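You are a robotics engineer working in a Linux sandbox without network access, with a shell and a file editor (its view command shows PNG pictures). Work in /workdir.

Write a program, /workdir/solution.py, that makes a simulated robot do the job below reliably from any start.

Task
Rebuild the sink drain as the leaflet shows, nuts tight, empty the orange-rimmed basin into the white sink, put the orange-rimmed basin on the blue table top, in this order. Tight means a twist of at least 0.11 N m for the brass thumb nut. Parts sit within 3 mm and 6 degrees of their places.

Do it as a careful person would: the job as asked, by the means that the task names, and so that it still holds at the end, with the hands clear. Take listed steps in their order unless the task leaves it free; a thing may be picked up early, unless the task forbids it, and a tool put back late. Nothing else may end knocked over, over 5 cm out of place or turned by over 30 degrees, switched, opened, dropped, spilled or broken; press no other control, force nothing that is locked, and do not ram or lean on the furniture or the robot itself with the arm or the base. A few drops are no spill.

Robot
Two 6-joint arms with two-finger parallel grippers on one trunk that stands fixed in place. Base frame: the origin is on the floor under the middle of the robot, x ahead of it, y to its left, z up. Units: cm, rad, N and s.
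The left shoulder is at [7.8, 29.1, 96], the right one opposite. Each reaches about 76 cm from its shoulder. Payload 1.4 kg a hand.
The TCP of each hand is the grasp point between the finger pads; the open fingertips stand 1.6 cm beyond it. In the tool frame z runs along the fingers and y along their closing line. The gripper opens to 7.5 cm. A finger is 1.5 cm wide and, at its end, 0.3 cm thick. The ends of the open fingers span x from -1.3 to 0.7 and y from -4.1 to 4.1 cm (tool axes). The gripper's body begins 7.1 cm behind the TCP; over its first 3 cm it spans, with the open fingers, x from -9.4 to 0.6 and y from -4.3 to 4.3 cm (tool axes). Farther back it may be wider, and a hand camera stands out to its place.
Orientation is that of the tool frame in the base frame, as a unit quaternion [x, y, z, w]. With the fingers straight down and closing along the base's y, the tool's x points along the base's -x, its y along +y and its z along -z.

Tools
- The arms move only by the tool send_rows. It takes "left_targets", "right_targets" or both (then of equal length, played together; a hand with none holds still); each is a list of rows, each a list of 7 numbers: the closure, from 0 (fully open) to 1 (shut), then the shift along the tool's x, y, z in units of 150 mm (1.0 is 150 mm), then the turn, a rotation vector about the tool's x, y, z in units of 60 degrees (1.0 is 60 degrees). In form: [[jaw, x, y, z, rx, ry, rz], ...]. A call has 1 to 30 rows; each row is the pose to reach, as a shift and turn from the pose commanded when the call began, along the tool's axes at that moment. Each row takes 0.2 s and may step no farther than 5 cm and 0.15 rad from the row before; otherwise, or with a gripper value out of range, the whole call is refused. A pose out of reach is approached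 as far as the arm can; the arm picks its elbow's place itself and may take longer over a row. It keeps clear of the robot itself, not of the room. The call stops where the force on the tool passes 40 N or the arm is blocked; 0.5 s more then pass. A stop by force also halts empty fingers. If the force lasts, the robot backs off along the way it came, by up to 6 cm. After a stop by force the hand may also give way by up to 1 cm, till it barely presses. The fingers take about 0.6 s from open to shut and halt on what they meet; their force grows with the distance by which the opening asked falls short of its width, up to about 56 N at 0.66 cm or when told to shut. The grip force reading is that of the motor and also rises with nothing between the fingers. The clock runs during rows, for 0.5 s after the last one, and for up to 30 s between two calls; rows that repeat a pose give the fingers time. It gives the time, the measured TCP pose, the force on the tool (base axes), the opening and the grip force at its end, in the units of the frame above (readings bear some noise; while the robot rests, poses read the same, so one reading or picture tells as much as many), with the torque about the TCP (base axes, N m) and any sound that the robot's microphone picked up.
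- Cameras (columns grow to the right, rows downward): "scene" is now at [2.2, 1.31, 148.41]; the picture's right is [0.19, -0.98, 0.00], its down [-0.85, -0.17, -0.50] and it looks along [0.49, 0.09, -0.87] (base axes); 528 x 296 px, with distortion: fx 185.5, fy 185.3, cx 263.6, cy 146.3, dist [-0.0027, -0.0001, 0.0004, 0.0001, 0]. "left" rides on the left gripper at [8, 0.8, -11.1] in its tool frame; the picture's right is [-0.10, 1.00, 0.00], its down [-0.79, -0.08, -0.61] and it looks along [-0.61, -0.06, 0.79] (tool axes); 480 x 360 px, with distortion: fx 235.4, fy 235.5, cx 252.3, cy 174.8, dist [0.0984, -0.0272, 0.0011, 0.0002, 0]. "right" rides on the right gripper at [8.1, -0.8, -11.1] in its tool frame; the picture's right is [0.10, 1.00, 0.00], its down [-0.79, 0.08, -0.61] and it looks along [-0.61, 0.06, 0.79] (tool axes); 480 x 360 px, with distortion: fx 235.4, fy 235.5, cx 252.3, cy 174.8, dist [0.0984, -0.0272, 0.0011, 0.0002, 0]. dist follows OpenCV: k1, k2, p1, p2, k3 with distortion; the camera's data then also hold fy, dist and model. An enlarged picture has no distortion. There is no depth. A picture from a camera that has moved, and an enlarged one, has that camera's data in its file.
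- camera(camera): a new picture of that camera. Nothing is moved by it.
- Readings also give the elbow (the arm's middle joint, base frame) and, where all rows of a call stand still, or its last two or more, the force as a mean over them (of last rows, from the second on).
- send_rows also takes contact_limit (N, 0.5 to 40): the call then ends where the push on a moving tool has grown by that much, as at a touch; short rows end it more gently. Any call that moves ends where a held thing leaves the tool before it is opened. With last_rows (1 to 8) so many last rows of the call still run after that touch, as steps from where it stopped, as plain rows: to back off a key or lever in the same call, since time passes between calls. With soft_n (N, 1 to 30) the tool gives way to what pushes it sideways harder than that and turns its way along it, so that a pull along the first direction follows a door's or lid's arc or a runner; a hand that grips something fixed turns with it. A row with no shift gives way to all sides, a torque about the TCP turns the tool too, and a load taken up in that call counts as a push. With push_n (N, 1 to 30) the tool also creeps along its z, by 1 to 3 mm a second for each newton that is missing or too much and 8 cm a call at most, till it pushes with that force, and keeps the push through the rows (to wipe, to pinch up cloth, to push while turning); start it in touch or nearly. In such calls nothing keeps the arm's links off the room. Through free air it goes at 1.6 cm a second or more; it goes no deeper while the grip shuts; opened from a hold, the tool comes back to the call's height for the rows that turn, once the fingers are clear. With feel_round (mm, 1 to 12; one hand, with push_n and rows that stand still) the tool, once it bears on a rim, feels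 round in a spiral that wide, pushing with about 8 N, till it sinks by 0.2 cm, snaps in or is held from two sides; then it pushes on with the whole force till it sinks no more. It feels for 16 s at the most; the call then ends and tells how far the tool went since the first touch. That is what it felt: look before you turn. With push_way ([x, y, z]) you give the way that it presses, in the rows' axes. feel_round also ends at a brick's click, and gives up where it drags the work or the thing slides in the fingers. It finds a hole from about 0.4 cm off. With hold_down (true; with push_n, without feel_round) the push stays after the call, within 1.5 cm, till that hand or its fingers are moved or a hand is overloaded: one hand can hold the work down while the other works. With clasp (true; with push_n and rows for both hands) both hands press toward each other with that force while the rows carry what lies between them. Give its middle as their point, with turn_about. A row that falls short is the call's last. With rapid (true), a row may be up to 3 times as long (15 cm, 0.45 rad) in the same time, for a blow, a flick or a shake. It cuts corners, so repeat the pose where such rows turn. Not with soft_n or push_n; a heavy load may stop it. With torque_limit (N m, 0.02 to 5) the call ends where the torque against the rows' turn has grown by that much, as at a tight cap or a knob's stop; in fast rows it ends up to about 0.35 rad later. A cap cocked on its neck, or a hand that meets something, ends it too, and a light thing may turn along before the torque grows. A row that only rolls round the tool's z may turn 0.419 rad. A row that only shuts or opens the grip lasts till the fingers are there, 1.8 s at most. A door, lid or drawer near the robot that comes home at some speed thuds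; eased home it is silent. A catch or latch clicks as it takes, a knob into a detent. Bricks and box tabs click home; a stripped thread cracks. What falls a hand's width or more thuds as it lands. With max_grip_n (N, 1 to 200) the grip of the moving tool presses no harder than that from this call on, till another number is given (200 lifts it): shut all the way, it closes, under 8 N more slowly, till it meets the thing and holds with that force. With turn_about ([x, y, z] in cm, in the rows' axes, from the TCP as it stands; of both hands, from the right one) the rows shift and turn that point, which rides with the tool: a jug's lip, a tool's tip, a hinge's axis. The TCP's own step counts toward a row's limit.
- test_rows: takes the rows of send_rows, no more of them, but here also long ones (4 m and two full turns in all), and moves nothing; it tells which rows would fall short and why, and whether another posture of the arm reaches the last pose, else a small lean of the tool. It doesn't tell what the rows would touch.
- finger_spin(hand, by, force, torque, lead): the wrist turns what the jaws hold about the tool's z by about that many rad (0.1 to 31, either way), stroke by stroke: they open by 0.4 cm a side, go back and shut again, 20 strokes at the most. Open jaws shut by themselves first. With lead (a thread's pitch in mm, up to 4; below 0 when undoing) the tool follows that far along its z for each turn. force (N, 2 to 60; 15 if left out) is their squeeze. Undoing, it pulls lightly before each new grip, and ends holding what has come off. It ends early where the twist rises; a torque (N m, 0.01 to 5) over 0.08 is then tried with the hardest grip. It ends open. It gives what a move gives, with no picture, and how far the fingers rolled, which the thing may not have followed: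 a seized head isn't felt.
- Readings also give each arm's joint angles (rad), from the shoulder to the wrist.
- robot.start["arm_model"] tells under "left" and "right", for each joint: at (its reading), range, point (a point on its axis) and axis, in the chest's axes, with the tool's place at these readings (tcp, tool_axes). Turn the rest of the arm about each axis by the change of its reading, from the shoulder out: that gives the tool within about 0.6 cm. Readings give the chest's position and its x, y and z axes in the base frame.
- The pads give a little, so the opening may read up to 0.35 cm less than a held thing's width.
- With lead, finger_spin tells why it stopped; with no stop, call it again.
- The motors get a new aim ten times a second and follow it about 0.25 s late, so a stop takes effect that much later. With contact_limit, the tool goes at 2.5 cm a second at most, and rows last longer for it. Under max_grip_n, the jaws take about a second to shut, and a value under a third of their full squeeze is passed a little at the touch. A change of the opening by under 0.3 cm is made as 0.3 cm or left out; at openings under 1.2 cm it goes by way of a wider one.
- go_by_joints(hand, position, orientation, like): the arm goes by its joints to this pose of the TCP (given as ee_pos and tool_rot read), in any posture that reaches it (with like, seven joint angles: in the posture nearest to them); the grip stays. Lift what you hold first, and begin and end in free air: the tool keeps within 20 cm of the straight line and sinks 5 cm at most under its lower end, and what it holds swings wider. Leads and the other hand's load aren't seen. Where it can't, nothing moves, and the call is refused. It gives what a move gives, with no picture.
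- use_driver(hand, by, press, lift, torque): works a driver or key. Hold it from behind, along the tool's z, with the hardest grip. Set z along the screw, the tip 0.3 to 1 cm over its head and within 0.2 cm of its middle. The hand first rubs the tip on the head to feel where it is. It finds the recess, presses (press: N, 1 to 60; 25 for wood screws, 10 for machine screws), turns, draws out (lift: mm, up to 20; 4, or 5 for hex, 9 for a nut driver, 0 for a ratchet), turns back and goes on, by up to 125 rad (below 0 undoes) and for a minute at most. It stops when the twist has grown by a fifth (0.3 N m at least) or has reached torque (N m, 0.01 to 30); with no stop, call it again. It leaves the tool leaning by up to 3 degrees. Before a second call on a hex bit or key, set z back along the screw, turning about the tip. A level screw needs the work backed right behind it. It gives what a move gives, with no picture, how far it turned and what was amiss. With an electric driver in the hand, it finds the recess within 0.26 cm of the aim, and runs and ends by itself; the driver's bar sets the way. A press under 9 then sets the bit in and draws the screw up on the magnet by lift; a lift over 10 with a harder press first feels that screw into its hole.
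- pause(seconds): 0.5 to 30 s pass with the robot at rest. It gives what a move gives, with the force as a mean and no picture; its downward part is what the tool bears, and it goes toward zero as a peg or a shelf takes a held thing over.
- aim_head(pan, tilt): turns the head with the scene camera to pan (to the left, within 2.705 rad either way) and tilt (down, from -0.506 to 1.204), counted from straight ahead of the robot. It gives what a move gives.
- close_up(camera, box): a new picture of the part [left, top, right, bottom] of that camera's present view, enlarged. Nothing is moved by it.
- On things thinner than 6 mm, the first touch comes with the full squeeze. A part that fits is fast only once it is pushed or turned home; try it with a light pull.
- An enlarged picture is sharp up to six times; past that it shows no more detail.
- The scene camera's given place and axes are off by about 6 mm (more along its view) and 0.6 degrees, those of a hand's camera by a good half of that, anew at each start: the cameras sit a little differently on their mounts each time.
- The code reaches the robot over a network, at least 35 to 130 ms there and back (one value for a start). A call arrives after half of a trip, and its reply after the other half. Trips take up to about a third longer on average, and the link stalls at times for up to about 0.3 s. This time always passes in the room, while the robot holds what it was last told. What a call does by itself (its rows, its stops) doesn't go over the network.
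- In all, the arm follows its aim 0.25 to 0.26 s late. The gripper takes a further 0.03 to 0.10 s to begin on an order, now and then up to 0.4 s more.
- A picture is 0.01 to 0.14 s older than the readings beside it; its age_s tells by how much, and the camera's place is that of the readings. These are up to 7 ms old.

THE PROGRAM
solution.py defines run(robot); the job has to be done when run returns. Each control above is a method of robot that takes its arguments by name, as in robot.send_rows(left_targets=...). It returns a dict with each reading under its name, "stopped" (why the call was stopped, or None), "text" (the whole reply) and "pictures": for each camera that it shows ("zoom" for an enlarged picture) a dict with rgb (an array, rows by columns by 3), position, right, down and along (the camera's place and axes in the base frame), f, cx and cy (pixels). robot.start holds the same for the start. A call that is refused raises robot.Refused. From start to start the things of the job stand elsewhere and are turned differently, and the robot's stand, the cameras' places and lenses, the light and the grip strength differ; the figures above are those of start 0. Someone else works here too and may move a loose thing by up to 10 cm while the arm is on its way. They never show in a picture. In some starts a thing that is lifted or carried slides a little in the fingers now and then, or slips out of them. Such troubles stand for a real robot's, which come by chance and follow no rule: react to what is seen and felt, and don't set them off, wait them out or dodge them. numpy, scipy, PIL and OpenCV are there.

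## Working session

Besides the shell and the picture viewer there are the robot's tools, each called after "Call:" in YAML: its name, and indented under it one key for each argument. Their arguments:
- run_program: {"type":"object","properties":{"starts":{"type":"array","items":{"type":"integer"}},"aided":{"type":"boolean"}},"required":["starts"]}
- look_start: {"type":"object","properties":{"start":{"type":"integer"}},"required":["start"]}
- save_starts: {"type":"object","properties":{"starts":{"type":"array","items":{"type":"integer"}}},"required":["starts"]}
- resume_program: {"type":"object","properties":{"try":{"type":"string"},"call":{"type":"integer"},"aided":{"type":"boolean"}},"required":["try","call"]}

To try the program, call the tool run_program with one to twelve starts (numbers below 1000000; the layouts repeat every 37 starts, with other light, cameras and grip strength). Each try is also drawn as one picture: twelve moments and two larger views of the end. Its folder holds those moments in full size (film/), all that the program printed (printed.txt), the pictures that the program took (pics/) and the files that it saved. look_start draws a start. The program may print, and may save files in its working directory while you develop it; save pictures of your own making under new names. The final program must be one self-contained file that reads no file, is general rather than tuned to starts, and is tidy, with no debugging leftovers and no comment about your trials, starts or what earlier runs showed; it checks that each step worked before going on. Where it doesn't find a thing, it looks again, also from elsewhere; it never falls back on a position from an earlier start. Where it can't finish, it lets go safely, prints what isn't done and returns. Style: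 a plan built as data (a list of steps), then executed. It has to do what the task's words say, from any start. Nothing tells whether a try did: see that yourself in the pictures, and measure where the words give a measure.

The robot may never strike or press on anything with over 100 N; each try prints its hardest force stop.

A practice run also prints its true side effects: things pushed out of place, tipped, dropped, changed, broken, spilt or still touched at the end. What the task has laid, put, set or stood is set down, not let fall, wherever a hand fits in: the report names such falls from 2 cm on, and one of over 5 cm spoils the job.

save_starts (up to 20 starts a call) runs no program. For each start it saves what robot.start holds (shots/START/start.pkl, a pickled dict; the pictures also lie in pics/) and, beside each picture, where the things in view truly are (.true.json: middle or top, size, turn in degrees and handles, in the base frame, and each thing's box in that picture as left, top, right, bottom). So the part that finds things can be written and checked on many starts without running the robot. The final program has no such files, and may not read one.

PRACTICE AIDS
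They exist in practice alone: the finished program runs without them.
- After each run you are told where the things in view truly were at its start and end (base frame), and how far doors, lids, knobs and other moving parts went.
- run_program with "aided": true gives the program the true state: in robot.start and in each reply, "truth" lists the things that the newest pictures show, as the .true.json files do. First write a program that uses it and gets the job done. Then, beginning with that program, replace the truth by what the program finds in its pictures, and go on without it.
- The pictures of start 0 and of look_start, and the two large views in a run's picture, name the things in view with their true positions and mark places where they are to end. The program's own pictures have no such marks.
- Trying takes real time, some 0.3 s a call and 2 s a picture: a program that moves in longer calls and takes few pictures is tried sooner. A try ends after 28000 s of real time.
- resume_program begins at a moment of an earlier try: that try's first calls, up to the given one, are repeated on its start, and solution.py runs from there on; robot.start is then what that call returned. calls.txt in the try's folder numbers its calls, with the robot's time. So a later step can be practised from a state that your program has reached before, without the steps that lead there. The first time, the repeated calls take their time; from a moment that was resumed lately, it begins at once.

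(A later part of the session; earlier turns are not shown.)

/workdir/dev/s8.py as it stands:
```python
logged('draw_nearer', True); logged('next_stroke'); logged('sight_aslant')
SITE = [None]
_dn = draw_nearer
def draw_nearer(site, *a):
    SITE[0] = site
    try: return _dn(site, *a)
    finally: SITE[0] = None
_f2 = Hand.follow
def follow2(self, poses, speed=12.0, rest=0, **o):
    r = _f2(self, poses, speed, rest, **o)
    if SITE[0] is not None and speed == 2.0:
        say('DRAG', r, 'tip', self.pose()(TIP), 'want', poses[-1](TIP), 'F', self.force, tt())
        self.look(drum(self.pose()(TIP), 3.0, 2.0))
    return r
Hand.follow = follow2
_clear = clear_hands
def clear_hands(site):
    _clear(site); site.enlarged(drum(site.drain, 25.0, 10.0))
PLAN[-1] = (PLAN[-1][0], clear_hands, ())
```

Call:
run_program:
  starts: [246,109,94,95,96,97,104,105]
  aided: true

```text
start 246: the program ran to its end; ended at 1356 s after 700 calls; force stops 0; side effects: none; picture: runs/063_start246/film.png
truly, at the start (base frame, cm): teal trap cup middle [58.2, 27.4, 76.0], turned 48.0 degrees; orange float ball middle [30.4, 24.5, 75.1], turned -30.0 degrees; black seal ring middle [39.9, 19.4, 74.4], turned -101.0 degrees; blue dip funnel middle [59.9, 13.6, 75.7], turned -36.0 degrees; yellow hair sieve middle [50.9, 15.7, 74.7], turned -77.0 degrees; cream drain grate middle [47.1, 47.9, 75.1], turned 101.0 degrees; brass thumb nut middle [43.6, 38.2, 74.7], turned 8.0 degrees; brass thumb nut middle [77.3, 8.8, 74.7], turned -86.0 degrees; orange-rimmed basin middle [48.8, -35.3, 79.8], turned 46.0 degrees; blue table top top [62.9, -5.0, 74.0], turned -90.0 degrees; grey ball rest middle [35.9, 28.0, 74.2], turned -90.0 degrees
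truly, at the end (base frame, cm): orange float ball middle [52.1, -5.0, 60.8], turned -4.0 degrees; black seal ring middle [52.0, -4.9, 64.5], turned 157.0 degrees; blue dip funnel middle [51.9, -5.0, 64.0], turned -67.0 degrees; yellow hair sieve middle [51.8, -5.1, 65.5], turned -40.0 degrees; cream drain grate middle [51.8, -5.0, 67.5], turned 89.0 degrees; brass thumb nut middle [51.9, -1.1, 67.5], turned -61.0 degrees; brass thumb nut middle [51.9, -8.9, 67.5], turned -81.0 degrees; orange-rimmed basin middle [49.2, -35.5, 79.8], turned 47.0 degrees; blue table top top [62.9, -5.0, 74.0], turned -90.0 degrees; grey ball rest middle [35.9, 28.0, 74.2], turned -90.0 degrees
truly, parts that move: long wall tap lever turns from 0 (shut) to 80 (open) degrees: 0 at the start, 0 to 0 on the way, 0 at the end
Going at it again, as the ring needs another grip.
Going at it again, as the nut stood too far away.
[700 1356s p123] Traceback (most recent call last):
  File "solution.py", line 2579, in run
    try: step(site, *arguments)
         ~~~~^^^^^^^^^^^^^^^^^^
  File "solution.py", line 2608, in clear_hands
    _clear(site); site.enlarged(drum(site.drain, 25.0, 10.0))
    ~~~~~~^^^^^^
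  File "solution.py", line 2589, in clear_hands
    _clear(site); site.enlarged(drum(site.drain, 25.0, 10.0))
    ~~~~~~^^^^^^
  File "solution.py", line 2589, in clear_hands
    _clear(site); site.enlarged(drum(site.drain, 25.0, 10.0))
    ~~~~~~^^^^^^
  File "solution.py", line 2589, in clear_hands
    _clear(site); site.enlarged(drum(site.drain, 25.0, 10.0))
    ~~~~~~^^^^^^
  [Previous line repeated 992 more times]
RecursionError: maximum recursion depth exceeded

start 109: the program ran to its end; ended at 1000 s after 492 calls; force stops 1, the hardest at 40 N; side effects: none; picture: runs/063_start109/film.png
truly, at the start (base frame, cm): teal trap cup middle [30.0, 36.0, 76.0], turned -106.0 degrees; orange float ball middle [56.8, 27.0, 75.1], turned -14.0 degrees; black seal ring middle [34.3, 22.8, 74.4], turned -153.0 degrees; blue dip funnel middle [58.6, 36.6, 75.7], turned -139.0 degrees; yellow hair sieve middle [49.8, 34.7, 74.7], turned 89.0 degrees; cream drain grate middle [47.1, 25.0, 75.1], turned 173.0 degrees; brass thumb nut middle [43.9, 40.9, 74.7], turned -107.0 degrees; brass thumb nut middle [39.9, 39.3, 74.7], turned 152.0 degrees; orange-rimmed basin middle [56.2, -38.9, 79.8], turned -152.0 degrees; blue table top top [62.9, 0.0, 74.0], turned -90.0 degrees; grey ball rest middle [35.9, 33.0, 74.2], turned -90.0 degrees
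truly, at the end (base frame, cm): teal trap cup middle [51.8, 0.1, 61.3], turned -178.0 degrees; black seal ring middle [51.8, -0.1, 64.5], turned -141.0 degrees; blue dip funnel middle [51.9, -0.1, 64.0], turned 179.0 degrees; yellow hair sieve middle [51.9, -0.2, 65.5], turned 16.0 degrees; cream drain grate middle [51.9, -0.1, 67.5], turned 91.0 degrees; brass thumb nut middle [51.9, -3.9, 67.5], turned 175.0 degrees; brass thumb nut middle [51.9, 3.9, 67.5], turned 84.0 degrees; orange-rimmed basin middle [55.9, -39.6, 79.8], turned -155.0 degrees; blue table top top [62.9, 0.0, 74.0], turned -90.0 degrees; grey ball rest middle [35.9, 33.0, 74.2], turned -90.0 degrees
[492 1000s p98] Traceback (most recent call last):
  File "solution.py", line 2579, in run
    try: step(site, *arguments)
         ~~~~^^^^^^^^^^^^^^^^^^
  File "solution.py", line 2608, in clear_hands
    _clear(site); site.enlarged(drum(site.drain, 25.0, 10.0))
    ~~~~~~^^^^^^
  File "solution.py", line 2589, in clear_hands
    _clear(site); site.enlarged(drum(site.drain, 25.0, 10.0))
    ~~~~~~^^^^^^
  File "solution.py", line 2589, in clear_hands
    _clear(site); site.enlarged(drum(site.drain, 25.0, 10.0))
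    ~~~~~~^^^^^^
  File "solution.py", line 2589, in clear_hands
    _clear(site); site.enlarged(drum(site.drain, 25.0, 10.0))
    ~~~~~~^^^^^^
  [Previous line repeated 992 more times]
RecursionError: maximum recursion depth exceeded

start 94: the program ran to its end; ended at 1111 s after 533 calls; force stops 0; side effects: none; picture: runs/063_start94/film.png
truly, at the start (base frame, cm): teal trap cup middle [44.8, 24.8, 76.0], turned -76.0 degrees; black seal ring middle [42.0, 16.5, 74.4], turned -130.0 degrees; blue dip funnel middle [57.3, 29.8, 75.7], turned -62.0 degrees; yellow hair sieve middle [30.6, 18.5, 74.7], turned -19.0 degrees; cream drain grate middle [51.4, 43.6, 75.1], turned 80.0 degrees; brass thumb nut middle [46.1, 30.4, 74.7], turned 178.0 degrees; orange-rimmed basin middle [53.1, -43.9, 79.8], turned 15.0 degrees; blue table top top [62.9, -5.0, 74.0], turned -90.0 degrees; grey ball rest middle [35.9, 28.0, 74.2], turned -90.0 degrees
truly, at the end (base frame, cm): teal trap cup middle [51.8, -5.1, 61.3], turned -89.0 degrees; black seal ring middle [52.0, -5.1, 64.5], turned 179.0 degrees; blue dip funnel middle [52.0, -5.0, 64.0], turned -99.0 degrees; yellow hair sieve middle [51.9, -5.1, 65.5], turned -48.0 degrees; cream drain grate middle [52.0, -5.0, 67.5], turned 89.0 degrees; brass thumb nut middle [51.9, -8.9, 67.5], turned 119.0 degrees; brass thumb nut middle [51.9, -1.1, 67.5], turned 124.0 degrees; orange-rimmed basin middle [53.2, -44.7, 79.8], turned 13.0 degrees; blue table top top [62.9, -5.0, 74.0], turned -90.0 degrees; grey ball rest middle [35.9, 28.0, 74.2], turned -90.0 degrees
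truly, parts that move: long wall tap lever turns from 0 (shut) to 80 (open) degrees: 0 at the start, 0 to 0 on the way, 0 at the end
Going at it again, as the sieve does not stand where it was seen.
[533 1110s p103] Traceback (most recent call last):
  File "solution.py", line 2579, in run
    try: step(site, *arguments)
         ~~~~^^^^^^^^^^^^^^^^^^
  File "solution.py", line 2608, in clear_hands
    _clear(site); site.enlarged(drum(site.drain, 25.0, 10.0))
    ~~~~~~^^^^^^
  File "solution.py", line 2589, in clear_hands
    _clear(site); site.enlarged(drum(site.drain, 25.0, 10.0))
    ~~~~~~^^^^^^
  File "solution.py", line 2589, in clear_hands
    _clear(site); site.enlarged(drum(site.drain, 25.0, 10.0))
    ~~~~~~^^^^^^
  File "solution.py", line 2589, in clear_hands
    _clear(site); site.enlarged(drum(site.drain, 25.0, 10.0))
    ~~~~~~^^^^^^
  [Previous line repeated 992 more times]
RecursionError: maximum recursion depth exceeded

start 95: the program ran to its end; ended at 1072 s after 534 calls; force stops 0; side effects: none; picture: runs/063_start95/film.png
truly, at the start (base frame, cm): teal trap cup middle [55.3, 26.7, 76.0], turned 176.0 degrees; orange float ball middle [22.6, 50.6, 75.1], turned 100.0 degrees; black seal ring middle [27.0, 31.0, 74.4], turned 53.0 degrees; blue dip funnel middle [48.1, 57.6, 75.7], turned 110.0 degrees; yellow hair sieve middle [48.1, 27.0, 74.7], turned 5.0 degrees; cream drain grate middle [52.4, 38.1, 75.1], turned -93.0 degrees; brass thumb nut middle [34.6, 41.8, 74.7], turned -99.0 degrees; brass thumb nut middle [41.4, 32.6, 74.7], turned 134.0 degrees; orange-rimmed basin middle [50.0, -36.9, 79.8], turned 6.0 degrees; blue table top top [52.9, 5.0, 74.0], turned -90.0 degrees; grey ball rest middle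 [25.9, 38.0, 74.2], turned -90.0 degrees
truly, at the end (base frame, cm): orange float ball middle [41.8, 5.1, 60.8], turned -1.0 degrees; black seal ring middle [41.9, 4.8, 64.5], turned -66.0 degrees; blue dip funnel middle [41.9, 4.9, 64.0], turned 43.0 degrees; cream drain grate middle [41.8, 5.0, 67.5], turned -89.0 degrees; brass thumb nut middle [41.9, 1.1, 67.5], turned -178.0 degrees; brass thumb nut middle [41.9, 8.9, 67.5], turned 80.0 degrees; orange-rimmed basin middle [50.0, -37.3, 79.8], turned 4.0 degrees; blue table top top [52.9, 5.0, 74.0], turned -90.0 degrees; grey ball rest middle [25.9, 38.0, 74.2], turned -90.0 degrees
Going at it again, as the funnel is not seated.
Going at it again, as the funnel hangs in the drain.
[534 1072s p108] Traceback (most recent call last):
  File "solution.py", line 2579, in run
    try: step(site, *arguments)
         ~~~~^^^^^^^^^^^^^^^^^^
  File "solution.py", line 2608, in clear_hands
    _clear(site); site.enlarged(drum(site.drain, 25.0, 10.0))
    ~~~~~~^^^^^^
  File "solution.py", line 2589, in clear_hands
    _clear(site); site.enlarged(drum(site.drain, 25.0, 10.0))
    ~~~~~~^^^^^^
  File "solution.py", line 2589, in clear_hands
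    _clear(site); site.enlarged(drum(site.drain, 25.0, 10.0))
    ~~~~~~^^^^^^
  File "solution.py", line 2589, in clear_hands
    _clear(site); site.enlarged(drum(site.drain, 25.0, 10.0))
    ~~~~~~^^^^^^
  [Previous line repeated 992 more times]
RecursionError: maximum recursion depth exceeded

start 96: the program ran to its end; ended at 1002 s after 499 calls; force stops 0; side effects: none; picture: runs/063_start96/film.png
truly, at the start (base frame, cm): teal trap cup middle [37.0, 47.0, 76.0], turned -90.0 degrees; orange float ball middle [28.6, 40.4, 75.1], turned 110.0 degrees; black seal ring middle [51.1, 19.9, 74.4], turned -139.0 degrees; blue dip funnel middle [50.0, 39.6, 75.7], turned -170.0 degrees; yellow hair sieve middle [35.5, 33.0, 74.7], turned -47.0 degrees; cream drain grate middle [34.6, 20.6, 75.1], turned -178.0 degrees; brass thumb nut middle [22.0, 31.6, 74.7], turned 163.0 degrees; brass thumb nut middle [55.3, 28.2, 74.7], turned -42.0 degrees; orange-rimmed basin middle [50.5, -46.7, 79.8], turned -58.0 degrees; blue table top top [52.9, -5.0, 74.0], turned -90.0 degrees; grey ball rest middle [25.9, 28.0, 74.2], turned -90.0 degrees
truly, at the end (base frame, cm): teal trap cup middle [41.9, -4.9, 61.3], turned -123.0 degrees; orange float ball middle [42.0, -5.1, 60.8], turned 30.0 degrees; black seal ring middle [42.0, -5.1, 64.5], turned 165.0 degrees; blue dip funnel middle [41.8, -5.1, 64.0], turned 134.0 degrees; yellow hair sieve middle [42.0, -5.0, 65.5], turned -97.0 degrees; cream drain grate middle [41.8, -5.0, 67.5], turned 91.0 degrees; brass thumb nut middle [41.9, -8.9, 67.5], turned -25.0 degrees; brass thumb nut middle [41.9, -1.1, 67.5], turned -92.0 degrees; orange-rimmed basin middle [50.3, -47.2, 79.8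], turned -61.0 degrees; blue table top top [52.9, -5.0, 74.0], turned -90.0 degrees; grey ball rest middle [25.9, 28.0, 74.2], turned -90.0 degrees
[499 1002s p101] Traceback (most recent call last):
  File "solution.py", line 2579, in run
    try: step(site, *arguments)
         ~~~~^^^^^^^^^^^^^^^^^^
  File "solution.py", line 2608, in clear_hands
    _clear(site); site.enlarged(drum(site.drain, 25.0, 10.0))
    ~~~~~~^^^^^^
  File "solution.py", line 2589, in clear_hands
    _clear(site); site.enlarged(drum(site.drain, 25.0, 10.0))
    ~~~~~~^^^^^^
  File "solution.py", line 2589, in clear_hands
    _clear(site); site.enlarged(drum(site.drain, 25.0, 10.0))
    ~~~~~~^^^^^^
  File "solution.py", line 2589, in clear_hands
    _clear(site); site.enlarged(drum(site.drain, 25.0, 10.0))
    ~~~~~~^^^^^^
  [Previous line repeated 992 more times]
RecursionError: maximum recursion depth exceeded

start 97: the program ran to its end; ended at 985 s after 493 calls; force stops 0; side effects: none; picture: runs/063_start97/film.png
truly, at the start (base frame, cm): teal trap cup middle [26.7, 53.2, 76.0], turned 82.0 degrees; orange float ball middle [50.3, 25.9, 75.1], turned 170.0 degrees; black seal ring middle [36.5, 31.1, 74.4], turned -81.0 degrees; blue dip funnel middle [27.9, 29.1, 75.7], turned 2.0 degrees; yellow hair sieve middle [49.2, 39.1, 74.7], turned 137.0 degrees; cream drain grate middle [48.2, 56.2, 75.1], turned -63.0 degrees; brass thumb nut middle [63.7, 46.3, 74.7], turned -106.0 degrees; brass thumb nut middle [45.4, 28.7, 74.7], turned 147.0 degrees; orange-rimmed basin middle [45.5, -35.5, 79.8], turned -119.0 degrees; blue table top top [57.9, 5.0, 74.0], turned -90.0 degrees; grey ball rest middle [30.9, 38.0, 74.2], turned -90.0 degrees
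truly, at the end (base frame, cm): teal trap cup middle [46.8, 5.0, 61.3], turned -1.0 degrees; black seal ring middle [47.0, 4.9, 64.5], turned -137.0 degrees; blue dip funnel middle [46.8, 4.9, 64.0], turned -96.0 degrees; yellow hair sieve middle [46.9, 4.9, 65.5], turned 118.0 degrees; cream drain grate middle [46.9, 4.9, 67.5], turned -88.0 degrees; brass thumb nut middle [46.9, 1.1, 67.5], turned 156.0 degrees; brass thumb nut middle [46.9, 8.9, 67.5], turned 96.0 degrees; orange-rimmed basin middle [45.1, -36.1, 79.8], turned -123.0 degrees; blue table top top [57.9, 5.0, 74.0], turned -90.0 degrees; grey ball rest middle [30.9, 38.0, 74.2], turned -90.0 degrees
[493 984s p100] Traceback (most recent call last):
  File "solution.py", line 2579, in run
    try: step(site, *arguments)
         ~~~~^^^^^^^^^^^^^^^^^^
  File "solution.py", line 2608, in clear_hands
    _clear(site); site.enlarged(drum(site.drain, 25.0, 10.0))
    ~~~~~~^^^^^^
  File "solution.py", line 2589, in clear_hands
    _clear(site); site.enlarged(drum(site.drain, 25.0, 10.0))
    ~~~~~~^^^^^^
  File "solution.py", line 2589, in clear_hands
    _clear(site); site.enlarged(drum(site.drain, 25.0, 10.0))
    ~~~~~~^^^^^^
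  File "solution.py", line 2589, in clear_hands
    _clear(site); site.enlarged(drum(site.drain, 25.0, 10.0))
    ~~~~~~^^^^^^
  [Previous line repeated 992 more times]
RecursionError: maximum recursion depth exceeded

start 104: the program ran to its end; ended at 1057 s after 521 calls; force stops 0; side effects: spilled 3 ml or g; picture: runs/063_start104/film.png
truly, at the start (base frame, cm): teal trap cup middle [46.2, 35.0, 76.0], turned 76.0 degrees; orange float ball middle [47.9, 29.0, 75.1], turned -114.0 degrees; black seal ring middle [37.0, 25.1, 74.4], turned -66.0 degrees; blue dip funnel middle [62.0, 30.9, 75.7], turned 77.0 degrees; yellow hair sieve middle [57.2, 41.7, 74.7], turned 90.0 degrees; cream drain grate middle [42.1, 48.1, 75.1], turned 23.0 degrees; brass thumb nut middle [40.4, 31.8, 74.7], turned -117.0 degrees; brass thumb nut middle [32.3, 45.1, 74.7], turned 148.0 degrees; orange-rimmed basin middle [48.6, -35.4, 79.8], turned 97.0 degrees; blue table top top [62.9, 5.0, 74.0], turned -90.0 degrees; grey ball rest middle [35.9, 38.0, 74.2], turned -90.0 degrees
truly, at the end (base frame, cm): teal trap cup middle [51.8, 5.0, 61.3], turned 57.0 degrees; black seal ring middle [51.9, 4.9, 64.5], turned 144.0 degrees; yellow hair sieve middle [51.9, 4.8, 65.5], turned 38.0 degrees; cream drain grate middle [51.8, 5.1, 67.5], turned -90.0 degrees; brass thumb nut middle [51.9, 8.9, 67.5], turned 178.0 degrees; brass thumb nut middle [51.9, 1.1, 67.5], turned 69.0 degrees; orange-rimmed basin middle [48.5, -35.7, 79.8], turned 95.0 degrees; blue table top top [62.9, 5.0, 74.0], turned -90.0 degrees; grey ball rest middle [35.9, 38.0, 74.2], turned -90.0 degrees
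Going at it again, as the ring slipped out of the fingers.
[521 1057s p105] Traceback (most recent call last):
  File "solution.py", line 2579, in run
    try: step(site, *arguments)
         ~~~~^^^^^^^^^^^^^^^^^^
  File "solution.py", line 2608, in clear_hands
    _clear(site); site.enlarged(drum(site.drain, 25.0, 10.0))
    ~~~~~~^^^^^^
  File "solution.py", line 2589, in clear_hands
    _clear(site); site.enlarged(drum(site.drain, 25.0, 10.0))
    ~~~~~~^^^^^^
  File "solution.py", line 2589, in clear_hands
    _clear(site); site.enlarged(drum(site.drain, 25.0, 10.0))
    ~~~~~~^^^^^^
  File "solution.py", line 2589, in clear_hands
    _clear(site); site.enlarged(drum(site.drain, 25.0, 10.0))
    ~~~~~~^^^^^^
  [Previous line repeated 992 more times]
RecursionError: maximum recursion depth exceeded

start 105: the program ran to its end; ended at 1046 s after 517 calls; force stops 0; side effects: none; picture: runs/063_start105/film.png
truly, at the start (base frame, cm): teal trap cup middle [39.6, 44.8, 76.0], turned -149.0 degrees; orange float ball middle [36.5, 22.0, 75.1], turned 113.0 degrees; black seal ring middle [29.9, 42.3, 74.4], turned -136.0 degrees; blue dip funnel middle [52.5, 24.4, 75.7], turned -137.0 degrees; yellow hair sieve middle [37.0, 33.4, 74.7], turned -13.0 degrees; cream drain grate middle [52.5, 38.9, 75.1], turned 76.0 degrees; brass thumb nut middle [21.8, 29.5, 74.7], turned 102.0 degrees; brass thumb nut middle [23.7, 22.5, 74.7], turned -26.0 degrees; orange-rimmed basin middle [59.3, -36.2, 79.8], turned -90.0 degrees; blue table top top [52.9, 0.0, 74.0], turned -90.0 degrees; grey ball rest middle [25.9, 33.0, 74.2], turned -90.0 degrees
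truly, at the end (base frame, cm): teal trap cup middle [41.9, 0.0, 61.3], turned 178.0 degrees; orange float ball middle [41.8, 0.2, 60.8], turned 113.0 degrees; black seal ring middle [41.9, -0.2, 64.5], turned 133.0 degrees; blue dip funnel middle [41.9, -0.1, 64.0], turned -170.0 degrees; yellow hair sieve middle [41.8, -0.1, 65.5], turned -60.0 degrees; cream drain grate middle [41.8, 0.0, 67.5], turned 90.0 degrees; brass thumb nut middle [41.9, -3.9, 67.5], turned 114.0 degrees; brass thumb nut middle [41.9, 3.9, 67.5], turned -22.0 degrees; orange-rimmed basin middle [59.6, -37.4, 79.8], turned -93.0 degrees; blue table top top [52.9, 0.0, 74.0], turned -90.0 degrees; grey ball rest middle [25.9, 33.0, 74.2], turned -90.0 degrees
Going at it again, as the nut does not stand where it was seen.
[517 1045s p106] Traceback (most recent call last):
  File "solution.py", line 2579, in run
    try: step(site, *arguments)
         ~~~~^^^^^^^^^^^^^^^^^^
  File "solution.py", line 2608, in clear_hands
    _clear(site); site.enlarged(drum(site.drain, 25.0, 10.0))
    ~~~~~~^^^^^^
  File "solution.py", line 2589, in clear_hands
    _clear(site); site.enlarged(drum(site.drain, 25.0, 10.0))
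    ~~~~~~^^^^^^
  File "solution.py", line 2589, in clear_hands
    _clear(site); site.enlarged(drum(site.drain, 25.0, 10.0))
    ~~~~~~^^^^^^
  File "solution.py", line 2589, in clear_hands
    _clear(site); site.enlarged(drum(site.drain, 25.0, 10.0))
    ~~~~~~^^^^^^
  [Previous line repeated 992 more times]
RecursionError: maximum recursion depth exceeded
```

```bash
cd /workdir; sed -i '/^_clear = clear_hands/,$d' dev/s8.py; grep -n -i "stop" runs/063_start109/calls.txt | head; grep -v "fit#" runs/063_start109/lines.txt | grep -n -i -B6 -A6 "stopped\|STOP" | cut -c1-220 | head -70
```

```text
351-[310 474s p76] stroke True heading -1.90 gap 1.61 grip 22 T [0.01, -0.04, 0.06] F [-5.  3.  0.] z 67.29 nut[43.9 40.9 74.7] y-107.0 t0 nut2[51.9  3.9 67.8] y26.0 t0
352-[312 482s p76] creep l tip [51.85  4.7  67.72] miss [-0.01  0.08 -0.11] F [-1.  1. -0.] gap 3.21  nut[43.9 40.9 74.7] y-107.0 t0 nut2[51.9  3.9 67.8] y26.0 t0
353-[313 489s p76] stroke True heading -1.90 gap 1.69 grip 23 T [0.14, 0.19, 0.06] F [ 6. -4.  0.] z 67.43 nut[43.9 40.9 74.7] y-107.0 t0 nut2[51.9  3.9 67.8] y-134.0 t0
354-[315 497s p76] creep l tip [51.89  4.81 67.65] miss [-0.05 -0.03 -0.07] F [-1.  1. -0.] gap 3.19  nut[43.9 40.9 74.7] y-107.0 t0 nut2[51.9  3.9 67.8] y-134.0 t0
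355-[316 504s p76] stroke True heading -1.90 gap 1.61 grip 22 T [0.0, -0.12, 0.04] F [-5.  3.  0.] z 67.33 nut[43.9 40.9 74.7] y-107.0 t0 nut2[51.9  3.9 67.7] y70.0 t0
356-[318 512s p76] creep l tip [51.78  4.89 67.27] miss [ 0.06 -0.11  0.28] F [ 0. -1. -1.] gap 3.21  nut[43.9 40.9 74.7] y-107.0 t0 nut2[51.9  3.9 67.7] y70.0 t0
357:[319 514s p76]   >> send_rows stopped in row 9 (left hand): the torque grew by the amount asked; the commanded pose is now the measured one
358-[319 514s p76] stroke False heading 0.23 gap 1.69 grip 23 T [0.09, 0.02, -0.04] F [-0.  1.  1.] z 67.24 nut[43.9 40.9 74.7] y-107.0 t0 nut2[51.9  3.9 67.7] y40.0 t0
359-[321 518s p76] creep l tip [51.96  4.74 67.94] miss [-0.12  0.04 -0.4 ] F [-1.  1.  1.] gap 3.19  nut[43.9 40.9 74.7] y-107.0 t0 nut2[51.9  3.9 67.7] y37.0 t0
360-[322 526s p76] stroke True heading -1.90 gap 1.61 grip 22 T [-0.06, -0.18, 0.03] F [-6.  3.  1.] z 67.19 nut[43.9 40.9 74.7] y-107.0 t0 nut2[51.9  3.9 67.7] y-109.0 t0
361-[324 534s p76] creep l tip [51.88  4.8  67.54] miss [-0.04 -0.01 -0.04] F [ 0.  0. -0.] gap 3.21  nut[43.9 40.9 74.7] y-107.0 t0 nut2[51.9  3.9 67.7] y-109.0 t0
362-[325 541s p76] stroke True heading -1.90 gap 1.69 grip 24 T [0.01, -0.13, 0.02] F [-4.  2. -0.] z 67.39 nut[43.9 40.9 74.7] y-107.0 t0 nut2[51.9  3.9 67.7] y90.0 t0
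363-[327 548s p76] creep l tip [51.89  4.73 67.53] miss [-0.05  0.06 -0.06] F [-1.  1. -0.] gap 3.19  nut[43.9 40.9 74.7] y-107.0 t0 nut2[51.9  3.9 67.7] y90.0 t0
--
366-[331 571s p76] stroke True heading -1.90 gap 1.69 grip 24 T [-0.02, -0.05, 0.03] F [-2.  1.  0.] z 67.27 nut[43.9 40.9 74.7] y-107.0 t0 nut2[51.9  3.9 67.6] y135.0 t0
367-[333 579s p76] creep l tip [51.91  4.79 67.26] miss [-0.06 -0.    0.13] F [ 2. -1.  0.] gap 3.19  nut[43.9 40.9 74.7] y-107.0 t0 nut2[51.9  3.9 67.6] y135.0 t0
368-[334 586s p76] stroke True heading -1.89 gap 1.61 grip 22 T [-0.06, -0.13, 0.06] F [-6.  3.  1.] z 67.22 nut[43.9 40.9 74.7] y-107.0 t0 nut2[51.9  3.9 67.5] y-19.0 t0
369-[336 594s p76] creep l tip [51.79  4.82 67.26] miss [ 0.05 -0.04  0.11] F [0. 1. 0.] gap 3.21  nut[43.9 40.9 74.7] y-107.0 t0 nut2[51.9  3.9 67.5] y-19.0 t0
370-[337 601s p76] stroke True heading -1.89 gap 1.69 grip 24 T [0.08, -0.03, 0.04] F [-4.  2.  1.] z 67.35 nut[43.9 40.9 74.7] y-107.0 t0 nut2[51.9  3.9 67.5] y179.0 t0
371-[339 608s p76] creep l tip [51.87  4.77 67.5 ] miss [-0.03  0.01 -0.18] F [-1.  0. -0.] gap 3.19  nut[43.9 40.9 74.7] y-107.0 t0 nut2[51.9  3.9 67.5] y179.0 t0
372:[340 616s p76]   >> send_rows stopped in row 20 (left hand): the torque grew by the amount asked; the commanded pose is now the measured one
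373-[340 616s p76] stroke False heading -0.84 gap 1.61 grip 22 T [0.08, -0.02, -0.05] F [ 1. -1.  1.] z 67.37 nut[43.9 40.9 74.7] y-107.0 t0 nut2[51.9  3.9 67.5] y87.0 t0
374-[342 621s p76] creep l tip [52.    4.81 67.58] miss [-0.16 -0.03 -0.28] F [-0.  0. -0.] gap 3.21  nut[43.9 40.9 74.7] y-107.0 t0 nut2[51.9  3.9 67.5] y87.0 t0
375:[343 624s p76]   >> send_rows stopped in row 8 (left hand): the torque grew by the amount asked; the commanded pose is now the measured one
376-[343 624s p76] stroke False heading 0.30 gap 1.69 grip 23 T [0.07, 0.17, 0.17] F [ 5. -2. -2.] z 67.31 nut[43.9 40.9 74.7] y-107.0 t0 nut2[51.9  3.9 67.5] y84.0 t0
377-[344 625s p76] set_gap l 3.20 -> 3.19 0N nut[43.9 40.9 74.7] y-107.0 t0 nut2[51.9  3.9 67.5] y84.0 t0
378-[345 627s p76] CHECK 10 call 345
379-[345 627s p76] ===== put on the second nut and tighten it
380-[348 634s p78] survey nut[44.  42.1] basin [ 55.73 -37.66  74.  ] nut[43.9 40.9 74.7] y-107.0 t0 nut2[51.9  3.9 67.5] y84.0 t0
381-[348 634s p78] > take  nut 0 [51.89 -2.99 67.  ]
--
449-[422 848s p85] stroke True heading -0.86 gap 1.69 grip 24 T [-0.1, 0.12, -0.02] F [ 5.  3. -0.] z 67.52 nut[51.9 -3.9 67.6] y-110.0 t0 nut2[51.9  3.9 67.5] y84.0 t0
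450-[424 856s p85] creep r tip [51.75 -2.76 67.47] miss [-0.01 -0.01  0.01] F [-2. -2. -0.] gap 3.19  nut[51.9 -3.9 67.6] y-110.0 t0 nut2[51.9  3.9 67.5] y84.0 t0
451-[425 863s p85] stroke True heading -0.86 gap 1.61 grip 23 T [0.09, -0.06, 0.01] F [-2. -2.  1.] z 67.38 nut[51.9 -3.9 67.6] y86.0 t0 nut2[51.9  3.9 67.5] y84.0 t0
452-[427 871s p85] creep r tip [51.86 -2.86 67.41] miss [-0.12  0.08  0.04] F [-1. -1.  1.] gap 3.21  nut[51.9 -3.9 67.6] y86.0 t0 nut2[51.9  3.9 67.5] y84.0 t0
453-[428 881s p85] stroke True heading -0.85 gap 1.69 grip 23 T [-0.15, 0.24, 0.03] F [ 6.  3. -0.] z 67.39 nut[51.9 -3.9 67.5] y-75.0 t0 nut2[51.9  3.9 67.5] y84.0 t0
454-[430 888s p85] creep r tip [51.72 -2.72 67.41] miss [ 0.02 -0.06  0.  ] F [-0. -1. -0.] gap 3.19  nut[51.9 -3.9 67.5] y-76.0 t0 nut2[51.9  3.9 67.5] y84.0 t0
455:[431 896s p85]   >> send_rows stopped in row 22 (right hand): the torque grew by the amount asked; the commanded pose is now the measured one
456-[431 896s p85] stroke False heading -0.07 gap 1.61 grip 22 T [0.0, 0.08, -0.06] F [ 0. -0.  0.] z 67.40 nut[51.9 -3.9 67.5] y175.0 t0 nut2[51.9  3.9 67.5] y84.0 t0
457-[433 902s p85] creep r tip [51.76 -2.61 67.59] miss [-0.01 -0.16 -0.2 ] F [-2. -1.  0.] gap 3.21  nut[51.9 -3.9 67.5] y175.0 t0 nut2[51.9  3.9 67.5] y84.0 t0
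458:[434 904s p85]   >> send_rows stopped in row 7 (right hand): the torque grew by the amount asked; the commanded pose is now the measured one
459-[434 904s p85] stroke False heading 1.49 gap 1.60 grip 20 T [-0.02, -0.03, -0.04] F [-1. -1. -0.] z 67.35 nut[51.9 -3.9 67.5] y175.0 t0 nut2[51.9  3.9 67.5] y84.0 t0
460-[435 905s p85] set_gap r 3.20 -> 3.19 0N nut[51.9 -3.9 67.5] y175.0 t0 nut2[51.9  3.9 67.5] y84.0 t0
461-[436 907s p85] CHECK 11 call 436
462-[436 907s p85] ===== empty the basin into the sink
463-[436 907s p85] > grip_basin 
464-[439 915s p86] < find_basin  = [ 55.73 -37.64  74.  ]  basin[ 56.2 -38.9  79.8] y-152.0 t0
--
466-[444 930s p87] creep r tip [ 42.05 -30.73  87.61] miss [-0.11  0.08 -0.17] F [-0. -0.  0.] gap 5.00  basin[ 56.2 -38.9  79.8] y-152.0 t0
467-[446 931s p88] creep r tip [ 42.54 -31.63  86.49] miss [-0.1  -0.07 -0.14] F [-1. -0. -1.] gap 5.00  basin[ 56.2 -38.9  79.8] y-152.0 t0
468-[447 932s p88] creep r tip [ 43.5  -32.15  84.78] miss [ 0.01 -0.11 -0.02] F [-0.  1.  1.] gap 5.00  basin[ 56.2 -38.9  79.8] y-152.0 t0
469-[448 934s p88] creep r tip [ 44.53 -32.79  83.02] miss [ 0.05 -0.03  0.15] F [-1.  0. -1.] gap 5.00  basin[ 56.2 -38.9  79.8] y-152.0 t0
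470-[449 935s p88] creep r tip [ 45.42 -33.27  81.75] miss [ 0.13 -0.06 -0.01] F [-0. -0.  1.] gap 5.00  basin[ 56.2 -38.9  79.8] y-152.0 t0
471-[450 936s p88] creep r tip [ 46.3  -33.73  80.56] miss [ 0.05 -0.02 -0.02] F [-1.  0.  0.] gap 5.00  basin[ 56.2 -38.9  79.8] y-152.0 t0
472:[451 937s p88]   >> send_rows stopped in row 2 (right hand): the force on the tool passed its limit at 40 N (the readings are from after the stop); the commanded pose is now the measured one
473-[451 937s p88] set_gap r 0.00 -> 1.86 60N basin[ 56.  -39.5  80.7] y-154.0 t5
474-[451 937s p88] < grip_basin = (-2.62 -0.79 4.00) (3.7s) basin[ 56.  -39.5  80.7] y-154.0 t5
475-[452 938s p88] carry True n2 miss [ 0.02 -0.03  0.16] 0.007 lag 2.7 F [ 2. -0. -3.] gap 1.86 w 4.2 held [ 55.77 -38.65  74.08] ax[ 0.2 -0.3] basin[ 56.  -39.5  80.7] y-154.0 t6
476-[453 939s p88] carry True n2 miss [-0.03  0.    0.1 ] 0.005 lag 5.1 F [ 0.  1. -6.] gap 1.86 w 4.2 held [ 55.86 -38.65  74.18] ax[ 0.  -0.2] basin[ 56.  -39.5  80.7] y-154.0 t6
477-[454 940s p88] carry True n2 miss [-0.46  0.   -0.14] 0.021 lag 7.3 F [ 0. -0. -9.] gap 1.86 w 4.2 held [ 56.44 -38.7   75.87] ax[-0.9  0.6] basin[ 56.4 -39.6  82.2] y-154.0 t6
478-[455 941s p88] carry True n3 miss [-0.44  0.14 -0.2 ] 0.018 lag 7.3 F [-1.  0. -8.] gap 1.86 w 4.2 held [ 56.38 -38.86  77.19] ax[-0.7  0.5] basin[ 56.4 -39.6  83.6] y-154.0 t6
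```

```bash
cd /workdir; for s in 94 95 104 105 246; do echo == $s; grep -v "fit#" runs/063_start$s/lines.txt | grep -B5 -A1 TROUBLE | cut -c1-250; done
```

```text
== 94
[216 335s p52] ===== put in the hair sieve
[220 343s p54] survey grate[52.7 44.6] sieve[31.  18.8] nut[47.1 31. ] nut[56.9 16.5] basin [ 51.85 -43.75  74.  ] sieve[30.6 18.5 74.7] y-19.0 t0
[220 343s p54] > take  sieve 1 [52.31 -5.31 67.  ]
[220 343s p54] < best_hand  sieve P[30.97 18.81 74.  ] t0.00 [52.31 -5.31 67.  ] = (R (0.38 1.10 0.40))  sieve[30.6 18.5 74.7] y-19.0 t0
[223 357s p55] < sight_part  R sieve P[30.97 18.81 74.  ] t0.00 1.00 = None  sieve[38.8 18.5 74.7] y-29.0 t0
[223 357s p55] TROUBLE the sieve does not stand where it was seen sieve[38.8 18.5 74.7] y-29.0 t0
[223 357s p55] > let_go  L 96.40
== 95
[207 306s p51] > let_go  L 73.00
[208 307s p51] set_gap l 6.60 -> 6.63 0N funnel[41.7  5.3 64.7] y41.0 t15
[209 309s p51] < let_go = None  funnel[41.7  5.3 64.7] y41.0 t15
[210 309s p52] < sight_drain  L p52 [42.21  4.61 67.  ] = [42.24  4.6  67.13]  funnel[41.7  5.3 64.7] y41.0 t15
[210 309s p52] < sight_in_drain  L funnel [0. 0. 0.] = P[ 0.11 -0.1   0.6 ] t0.23  funnel[41.7  5.3 64.7] y41.0 t15
[210 309s p52] TROUBLE the funnel is not seated funnel[41.7  5.3 64.7] y41.0 t15
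[210 309s p52] > let_go  L 75.00
--
[239 352s p57] creep l tip [41.56  6.02 66.52] miss [ 0.07 -0.07  0.41] F [ 2. -1. -2.] gap 0.00  funnel[41.9  4.9 64. ] y43.0 t0
[240 353s p57] creep l tip [41.55  6.   66.51] miss [ 0.08 -0.05  0.42] F [ 0. -0. -0.] gap 0.00  funnel[41.9  4.9 64. ] y43.0 t0
[241 354s p57] creep l tip [41.57  5.99 66.52] miss [ 0.06 -0.04  0.3 ] F [ 1.  0. -0.] gap 0.00  funnel[41.9  4.9 64. ] y43.0 t0
[242 355s p57] creep l tip [41.68  5.94 67.02] miss [-0.05  0.01  0.39] F [-0.  0. -1.] gap 0.00  funnel[41.9  4.9 64. ] y43.0 t0
[243 356s p57] < nudge_in = None  funnel[41.9  4.9 64. ] y43.0 t0
[243 356s p57] TROUBLE the funnel hangs in the drain funnel[41.9  4.9 64. ] y43.0 t0
[243 356s p57] > let_go  L 73.00
== 104
[160 244s p40] creep l tip [37.38 24.48 74.37] miss [-0.04  0.05 -0.27] F [-0.  1.  3.] gap 1.59  ring[37.  25.1 74.4] y-66.0 t0
[161 250s p40] set_gap l 4.30 -> 3.83 0N ring[37.5 25.  74.5] y-66.0 t2
[163 251s p41] sight_held True p41 moved [ 0.08 -0.06 -0.03] held [36.96 24.91 75.76] ax[ 3.7 -1.6] yaw 0.1 ring[36.6 25.1 76.1] y-66.0 t4
[163 251s p41] < take = L  ring[36.6 25.1 76.1] y-66.0 t4
[163 251s p41] > lower_in  L [0. 0. 0.] -1.10 -2.75
[164 255s p41] TROUBLE the ring slipped out of the fingers ring[51.5 13.3 67.2] y119.0 t180
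[164 255s p41] > let_go  L 72.74
== 105
[291 411s p71] ===== put on the first nut and tighten it
[294 418s p73] survey nut[21.3 29.2] nut[23.3 22.1] basin [ 57.27 -37.12  74.  ] nut[21.8 29.5 74.7] y102.0 t0 nut2[23.7 22.5 74.7] y-26.0 t0
[294 418s p73] > take  nut 1 [41.47  2.7  67.  ]
[294 418s p73] < best_hand  nut P[23.32 22.09 74.  ] t0.00 [41.47  2.7  67.  ] = (L (1.13 -1.03 -0.05))  nut[21.8 29.5 74.7] y102.0 t0 nut2[23.7 22.5 74.7] y-26.0 t0
[296 424s p74] < sight_part  L nut P[23.32 22.09 74.  ] t0.00 1.00 = None  nut[21.8 29.5 74.7] y102.0 t0 nut2[28.4 28.8 74.7] y-19.0 t0
[299 428s p75] TROUBLE the nut does not stand where it was seen nut[21.8 29.5 74.7] y102.0 t0 nut2[28.4 28.8 74.7] y-19.0 t0
[299 428s p75] > let_go  L 83.51
== 246
[172 285s p42] creep l tip [40.43 -6.3  67.45] miss [-0.12 -0.04 -0.55] F [-1.  3.  4.] gap 3.75 held [40.43 -6.   67.4 ] ax[-0.4 -0.2] ring[42.  -4.8 67.6] y-150.0 t1
[172 285s p42] > let_go  L 70.80
[173 286s p42] set_gap l 1.60 -> 1.63 0N ring[42.1 -4.8 67.2] y-150.0 t0
[174 288s p42] < let_go = None  ring[42.1 -4.8 67.2] y-150.0 t0
[174 288s p42] < set_aside = None (3.0s) ring[42.1 -4.8 67.2] y-150.0 t0
[174 288s p42] TROUBLE the ring needs another grip ring[42.1 -4.8 67.2] y-150.0 t0
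[174 288s p42] > let_go  L 72.80
--
[473 875s p99] creep l tip [66.31 15.99 76.45] miss [ 0.08 -0.06  0.15] F [-0.  0.  0.] gap 0.00  nut[51.9 -1.1 67.5] y-61.0 t0 nut2[66.2 16.8 74.7] y-56.0 t0
[474 876s p99] creep l tip [66.38 15.91 76.16] miss [0.01 0.01 0.03] F [-0.  0.  0.] gap 0.00  nut[51.9 -1.1 67.5] y-61.0 t0 nut2[66.2 16.8 74.7] y-56.0 t0
[475 880s p99] DRAG True tip [63.65 16.59 75.29] want [62.49 16.83 74.49] F [1.5 0.1 0.2] nut[51.9 -1.1 67.5] y-61.0 t0 nut2[63.7 17.6 74.7] y-54.0 t0
[479 884s p101] < sight_aslant L nut [62.88 16.74 73.99] = [61.76 17.04 74.03]  nut[51.9 -1.1 67.5] y-61.0 t0 nut2[63.2 17.7 74.7] y-52.0 t0
[480 887s p101] < draw_nearer = None (1.6s) nut[51.9 -1.1 67.5] y-61.0 t0 nut2[63.2 17.7 74.7] y-52.0 t0
[480 887s p101] TROUBLE the nut stood too far away nut[51.9 -1.1 67.5] y-61.0 t0 nut2[63.2 17.7 74.7] y-52.0 t0
[480 887s p101] > let_go  L 82.19
```

```bash
cd /workdir; grep -H "passed its limit" runs/0[4-6]*/lines.txt | cut -c1-170; echo; grep -h "set_gap r 0.00" runs/06[03]*/lines.txt runs/059*/lines.txt runs/055*/lines.txt | cut -c1-120
```

```text
runs/048_start42/lines.txt:[459 988s p85]   >> send_rows stopped in row 3 (right hand): the force on the tool passed its limit at 45 N (the readings are from after the st
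runs/048_start47/lines.txt:[201 296s p46]   >> send_rows stopped in row 7 (left hand): the force on the tool passed its limit at 40 N (the readings are from after the sto
runs/048_start47/lines.txt:[203 298s p47]   >> send_rows stopped in row 5 (left hand): the force on the tool passed its limit at 43 N (the readings are from after the sto
runs/048_start47/lines.txt:[204 299s p47]   >> send_rows stopped in row 5 (left hand): the force on the tool passed its limit at 44 N (the readings are from after the sto
runs/048_start47/lines.txt:[205 300s p47]   >> send_rows stopped in row 5 (left hand): the force on the tool passed its limit at 43 N (the readings are from after the sto
runs/048_start47/lines.txt:[207 303s p47]   >> send_rows stopped in row 3 (left hand): the force on the tool passed its limit at 44 N (the readings are from after the sto
runs/048_start47/lines.txt:[208 304s p47]   >> send_rows stopped in row 5 (left hand): the force on the tool passed its limit at 45 N (the readings are from after the sto
runs/048_start47/lines.txt:[209 306s p47]   >> send_rows stopped in row 4 (left hand): the force on the tool passed its limit at 42 N (the readings are from after the sto
runs/048_start47/lines.txt:[211 308s p47]   >> send_rows stopped in row 4 (left hand): the force on the tool passed its limit at 46 N (the readings are from after the sto
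runs/048_start47/lines.txt:[212 309s p47]   >> send_rows stopped in row 4 (left hand): the force on the tool passed its limit at 43 N (the readings are from after the sto
runs/048_start47/lines.txt:[213 310s p47]   >> send_rows stopped in row 5 (left hand): the force on the tool passed its limit at 47 N (the readings are from after the sto
runs/048_start47/lines.txt:[215 313s p47]   >> send_rows stopped in row 3 (left hand): the force on the tool passed its limit at 42 N (the readings are from after the sto
runs/048_start47/lines.txt:[216 314s p47]   >> send_rows stopped in row 4 (left hand): the force on the tool passed its limit at 46 N (the readings are from after the sto
runs/048_start47/lines.txt:[217 315s p47]   >> send_rows stopped in row 4 (left hand): the force on the tool passed its limit at 41 N (the readings are from after the sto
runs/048_start47/lines.txt:[219 318s p47]   >> send_rows stopped in row 3 (left hand): the force on the tool passed its limit at 41 N (the readings are from after the sto
runs/048_start47/lines.txt:[220 319s p47]   >> send_rows stopped in row 4 (left hand): the force on the tool passed its limit at 44 N (the readings are from after the sto
runs/048_start47/lines.txt:[221 320s p47]   >> send_rows stopped in row 4 (left hand): the force on the tool passed its limit at 44 N (the readings are from after the sto
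runs/048_start47/lines.txt:[223 322s p47]   >> send_rows stopped in row 3 (left hand): the force on the tool passed its limit at 46 N (the readings are from after the sto
runs/048_start47/lines.txt:[224 324s p47]   >> send_rows stopped in row 4 (left hand): the force on the tool passed its limit at 47 N (the readings are from after the sto
runs/048_start47/lines.txt:[225 325s p47]   >> send_rows stopped in row 4 (left hand): the force on the tool passed its limit at 44 N (the readings are from after the sto
runs/048_start47/lines.txt:[227 327s p47]   >> send_rows stopped in row 3 (left hand): the force on the tool passed its limit at 48 N (the readings are from after the sto
runs/048_start47/lines.txt:[228 328s p47]   >> send_rows stopped in row 4 (left hand): the force on the tool passed its limit at 44 N (the readings are from after the sto
runs/048_start47/lines.txt:[229 330s p47]   >> send_rows stopped in row 4 (left hand): the force on the tool passed its limit at 48 N (the readings are from after the sto
runs/048_start47/lines.txt:[230 331s p47]   >> send_rows stopped in row 4 (left hand): the force on the tool passed its limit at 41 N (the readings are from after the sto
runs/048_start47/lines.txt:[231 332s p47]   >> send_rows stopped in row 4 (left hand): the force on the tool passed its limit at 48 N (the readings are from after the sto
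runs/048_start47/lines.txt:[232 334s p47]   >> send_rows stopped in row 4 (left hand): the force on the tool passed its limit at 45 N (the readings are from after the sto
runs/053_start82/lines.txt:[478 1000s p87]   >> send_rows stopped in row 3 (right hand): the force on the tool passed its limit at 40 N (the readings are from after the s
runs/054_start114/lines.txt:[117 204s p28]   >> send_rows stopped in row 2 (left hand): the force on the tool passed its limit at 40 N (the readings are from after the st
runs/059_start135/lines.txt:[635 1270s p119]   >> send_rows stopped in row 1 (right hand): the force on the tool passed its limit at 40 N (the readings are from after the
runs/063_start109/lines.txt:[451 937s p88]   >> send_rows stopped in row 2 (right hand): the force on the tool passed its limit at 40 N (the readings are from after the s

[504 1026s p96] set_gap r 0.00 -> 1.93 53N basin[ 43.3 -45.7  80.6] y-178.0 t5
[517 1041s p96] set_gap r 0.00 -> 1.92 55N basin[ 49.5 -47.3  80.7] y100.0 t6
[500 1012s p90] set_gap r 0.00 -> 1.87 60N basin[ 44.2 -47.3  80.7] y11.0 t6
[520 1055s p100] set_gap r 0.00 -> 1.84 58N basin[ 43.1 -35.6  80.8] y2.0 t6
[914 1529s p202] set_gap r 0.00 -> 1.91 60N basin[ 48.4 -35.4  80.6] y45.0 t5
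[779 1460s p146] set_gap r 0.00 -> 1.94 60N basin[ 48.4 -36.1  80.6] y43.0 t5
[1062 1737s p242] set_gap r 0.00 -> 1.87 60N basin[ 48.4 -35.9  80.9] y45.0 t7
[536 1098s p99] set_gap r 0.00 -> 1.90 60N basin[ 41.6 -43.7  80.4] y-127.0 t4
[481 995s p95] set_gap r 0.00 -> 1.92 56N basin[ 48.4 -35.7  80.5] y95.0 t4
[477 983s p96] set_gap r 0.00 -> 1.85 58N basin[ 59.1 -37.2  81. ] y-94.0 t8
[451 937s p88] set_gap r 0.00 -> 1.86 60N basin[ 56.  -39.5  80.7] y-154.0 t5
[660 1293s p113] set_gap r 0.00 -> 1.91 60N basin[ 48.3 -36.   80.7] y44.0 t5
[493 1048s p93] set_gap r 0.00 -> 1.86 52N basin[ 53.  -44.8  80.6] y12.0 t5
[494 1009s p98] set_gap r 0.00 -> 1.92 52N basin[ 49.6 -37.4  80.5] y4.0 t4
[456 939s p90] set_gap r 0.00 -> 1.89 60N basin[ 50.  -47.6  80.8] y-62.0 t6
[453 923s p90] set_gap r 0.00 -> 1.88 53N basin[ 44.9 -36.   80.7] y-122.0 t6
[635 1270s p119] set_gap r 0.00 -> 1.92 60N basin[ 48.3 -35.9  80.5] y44.0 t4
[475 968s p87] set_gap r 0.00 -> 1.93 51N basin[ 50.  -37.   80.6] y6.0 t5
[731 1356s p124] set_gap r 0.00 -> 1.92 60N basin[ 48.4 -36.1  80.6] y44.0 t5
[419 955s p77] set_gap r 0.00 -> 1.92 52N basin[ 44.9 -46.2  80.7] y80.0 t6
[504 1073s p87] set_gap r 0.00 -> 1.88 60N basin[ 55.9 -39.3  80.5] y-153.0 t5
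[625 1202s p117] set_gap r 0.00 -> 1.92 60N basin[ 48.4 -36.   80.7] y44.0 t6
[474 1016s p83] set_gap r 0.00 -> 1.87 60N basin[ 55.9 -39.7  80.6] y-155.0 t5
[810 1529s p117] set_gap r 0.00 -> 1.88 57N basin[ 55.  -51.7  80.6] y26.0 t5
[652 1259s p103] set_gap r 0.00 -> 1.93 57N basin[ 45.1 -53.3  80.4] y-61.0 t4
[584 1097s p93] set_gap r 0.00 -> 1.93 53N basin[ 46.6 -41.4  80.8] y20.0 t7
[522 1070s p91] set_gap r 0.00 -> 1.90 56N basin[ 46.7 -46.7  80.5] y-160.0 t5
[519 1057s p91] set_gap r 0.00 -> 1.90 56N basin[ 40.6 -43.8  80.6] y-164.0 t5
[475 1018s p85] set_gap r 0.00 -> 1.87 53N basin[ 43.2 -51.2  80.7] y25.0 t6
[520 1063s p92] set_gap r 0.00 -> 1.85 56N basin[ 46.  -36.6  80.8] y-75.0 t6
[500 1080s p92] set_gap r 0.00 -> 1.92 58N basin[ 52.9 -44.5  80.5] y175.0 t4
```

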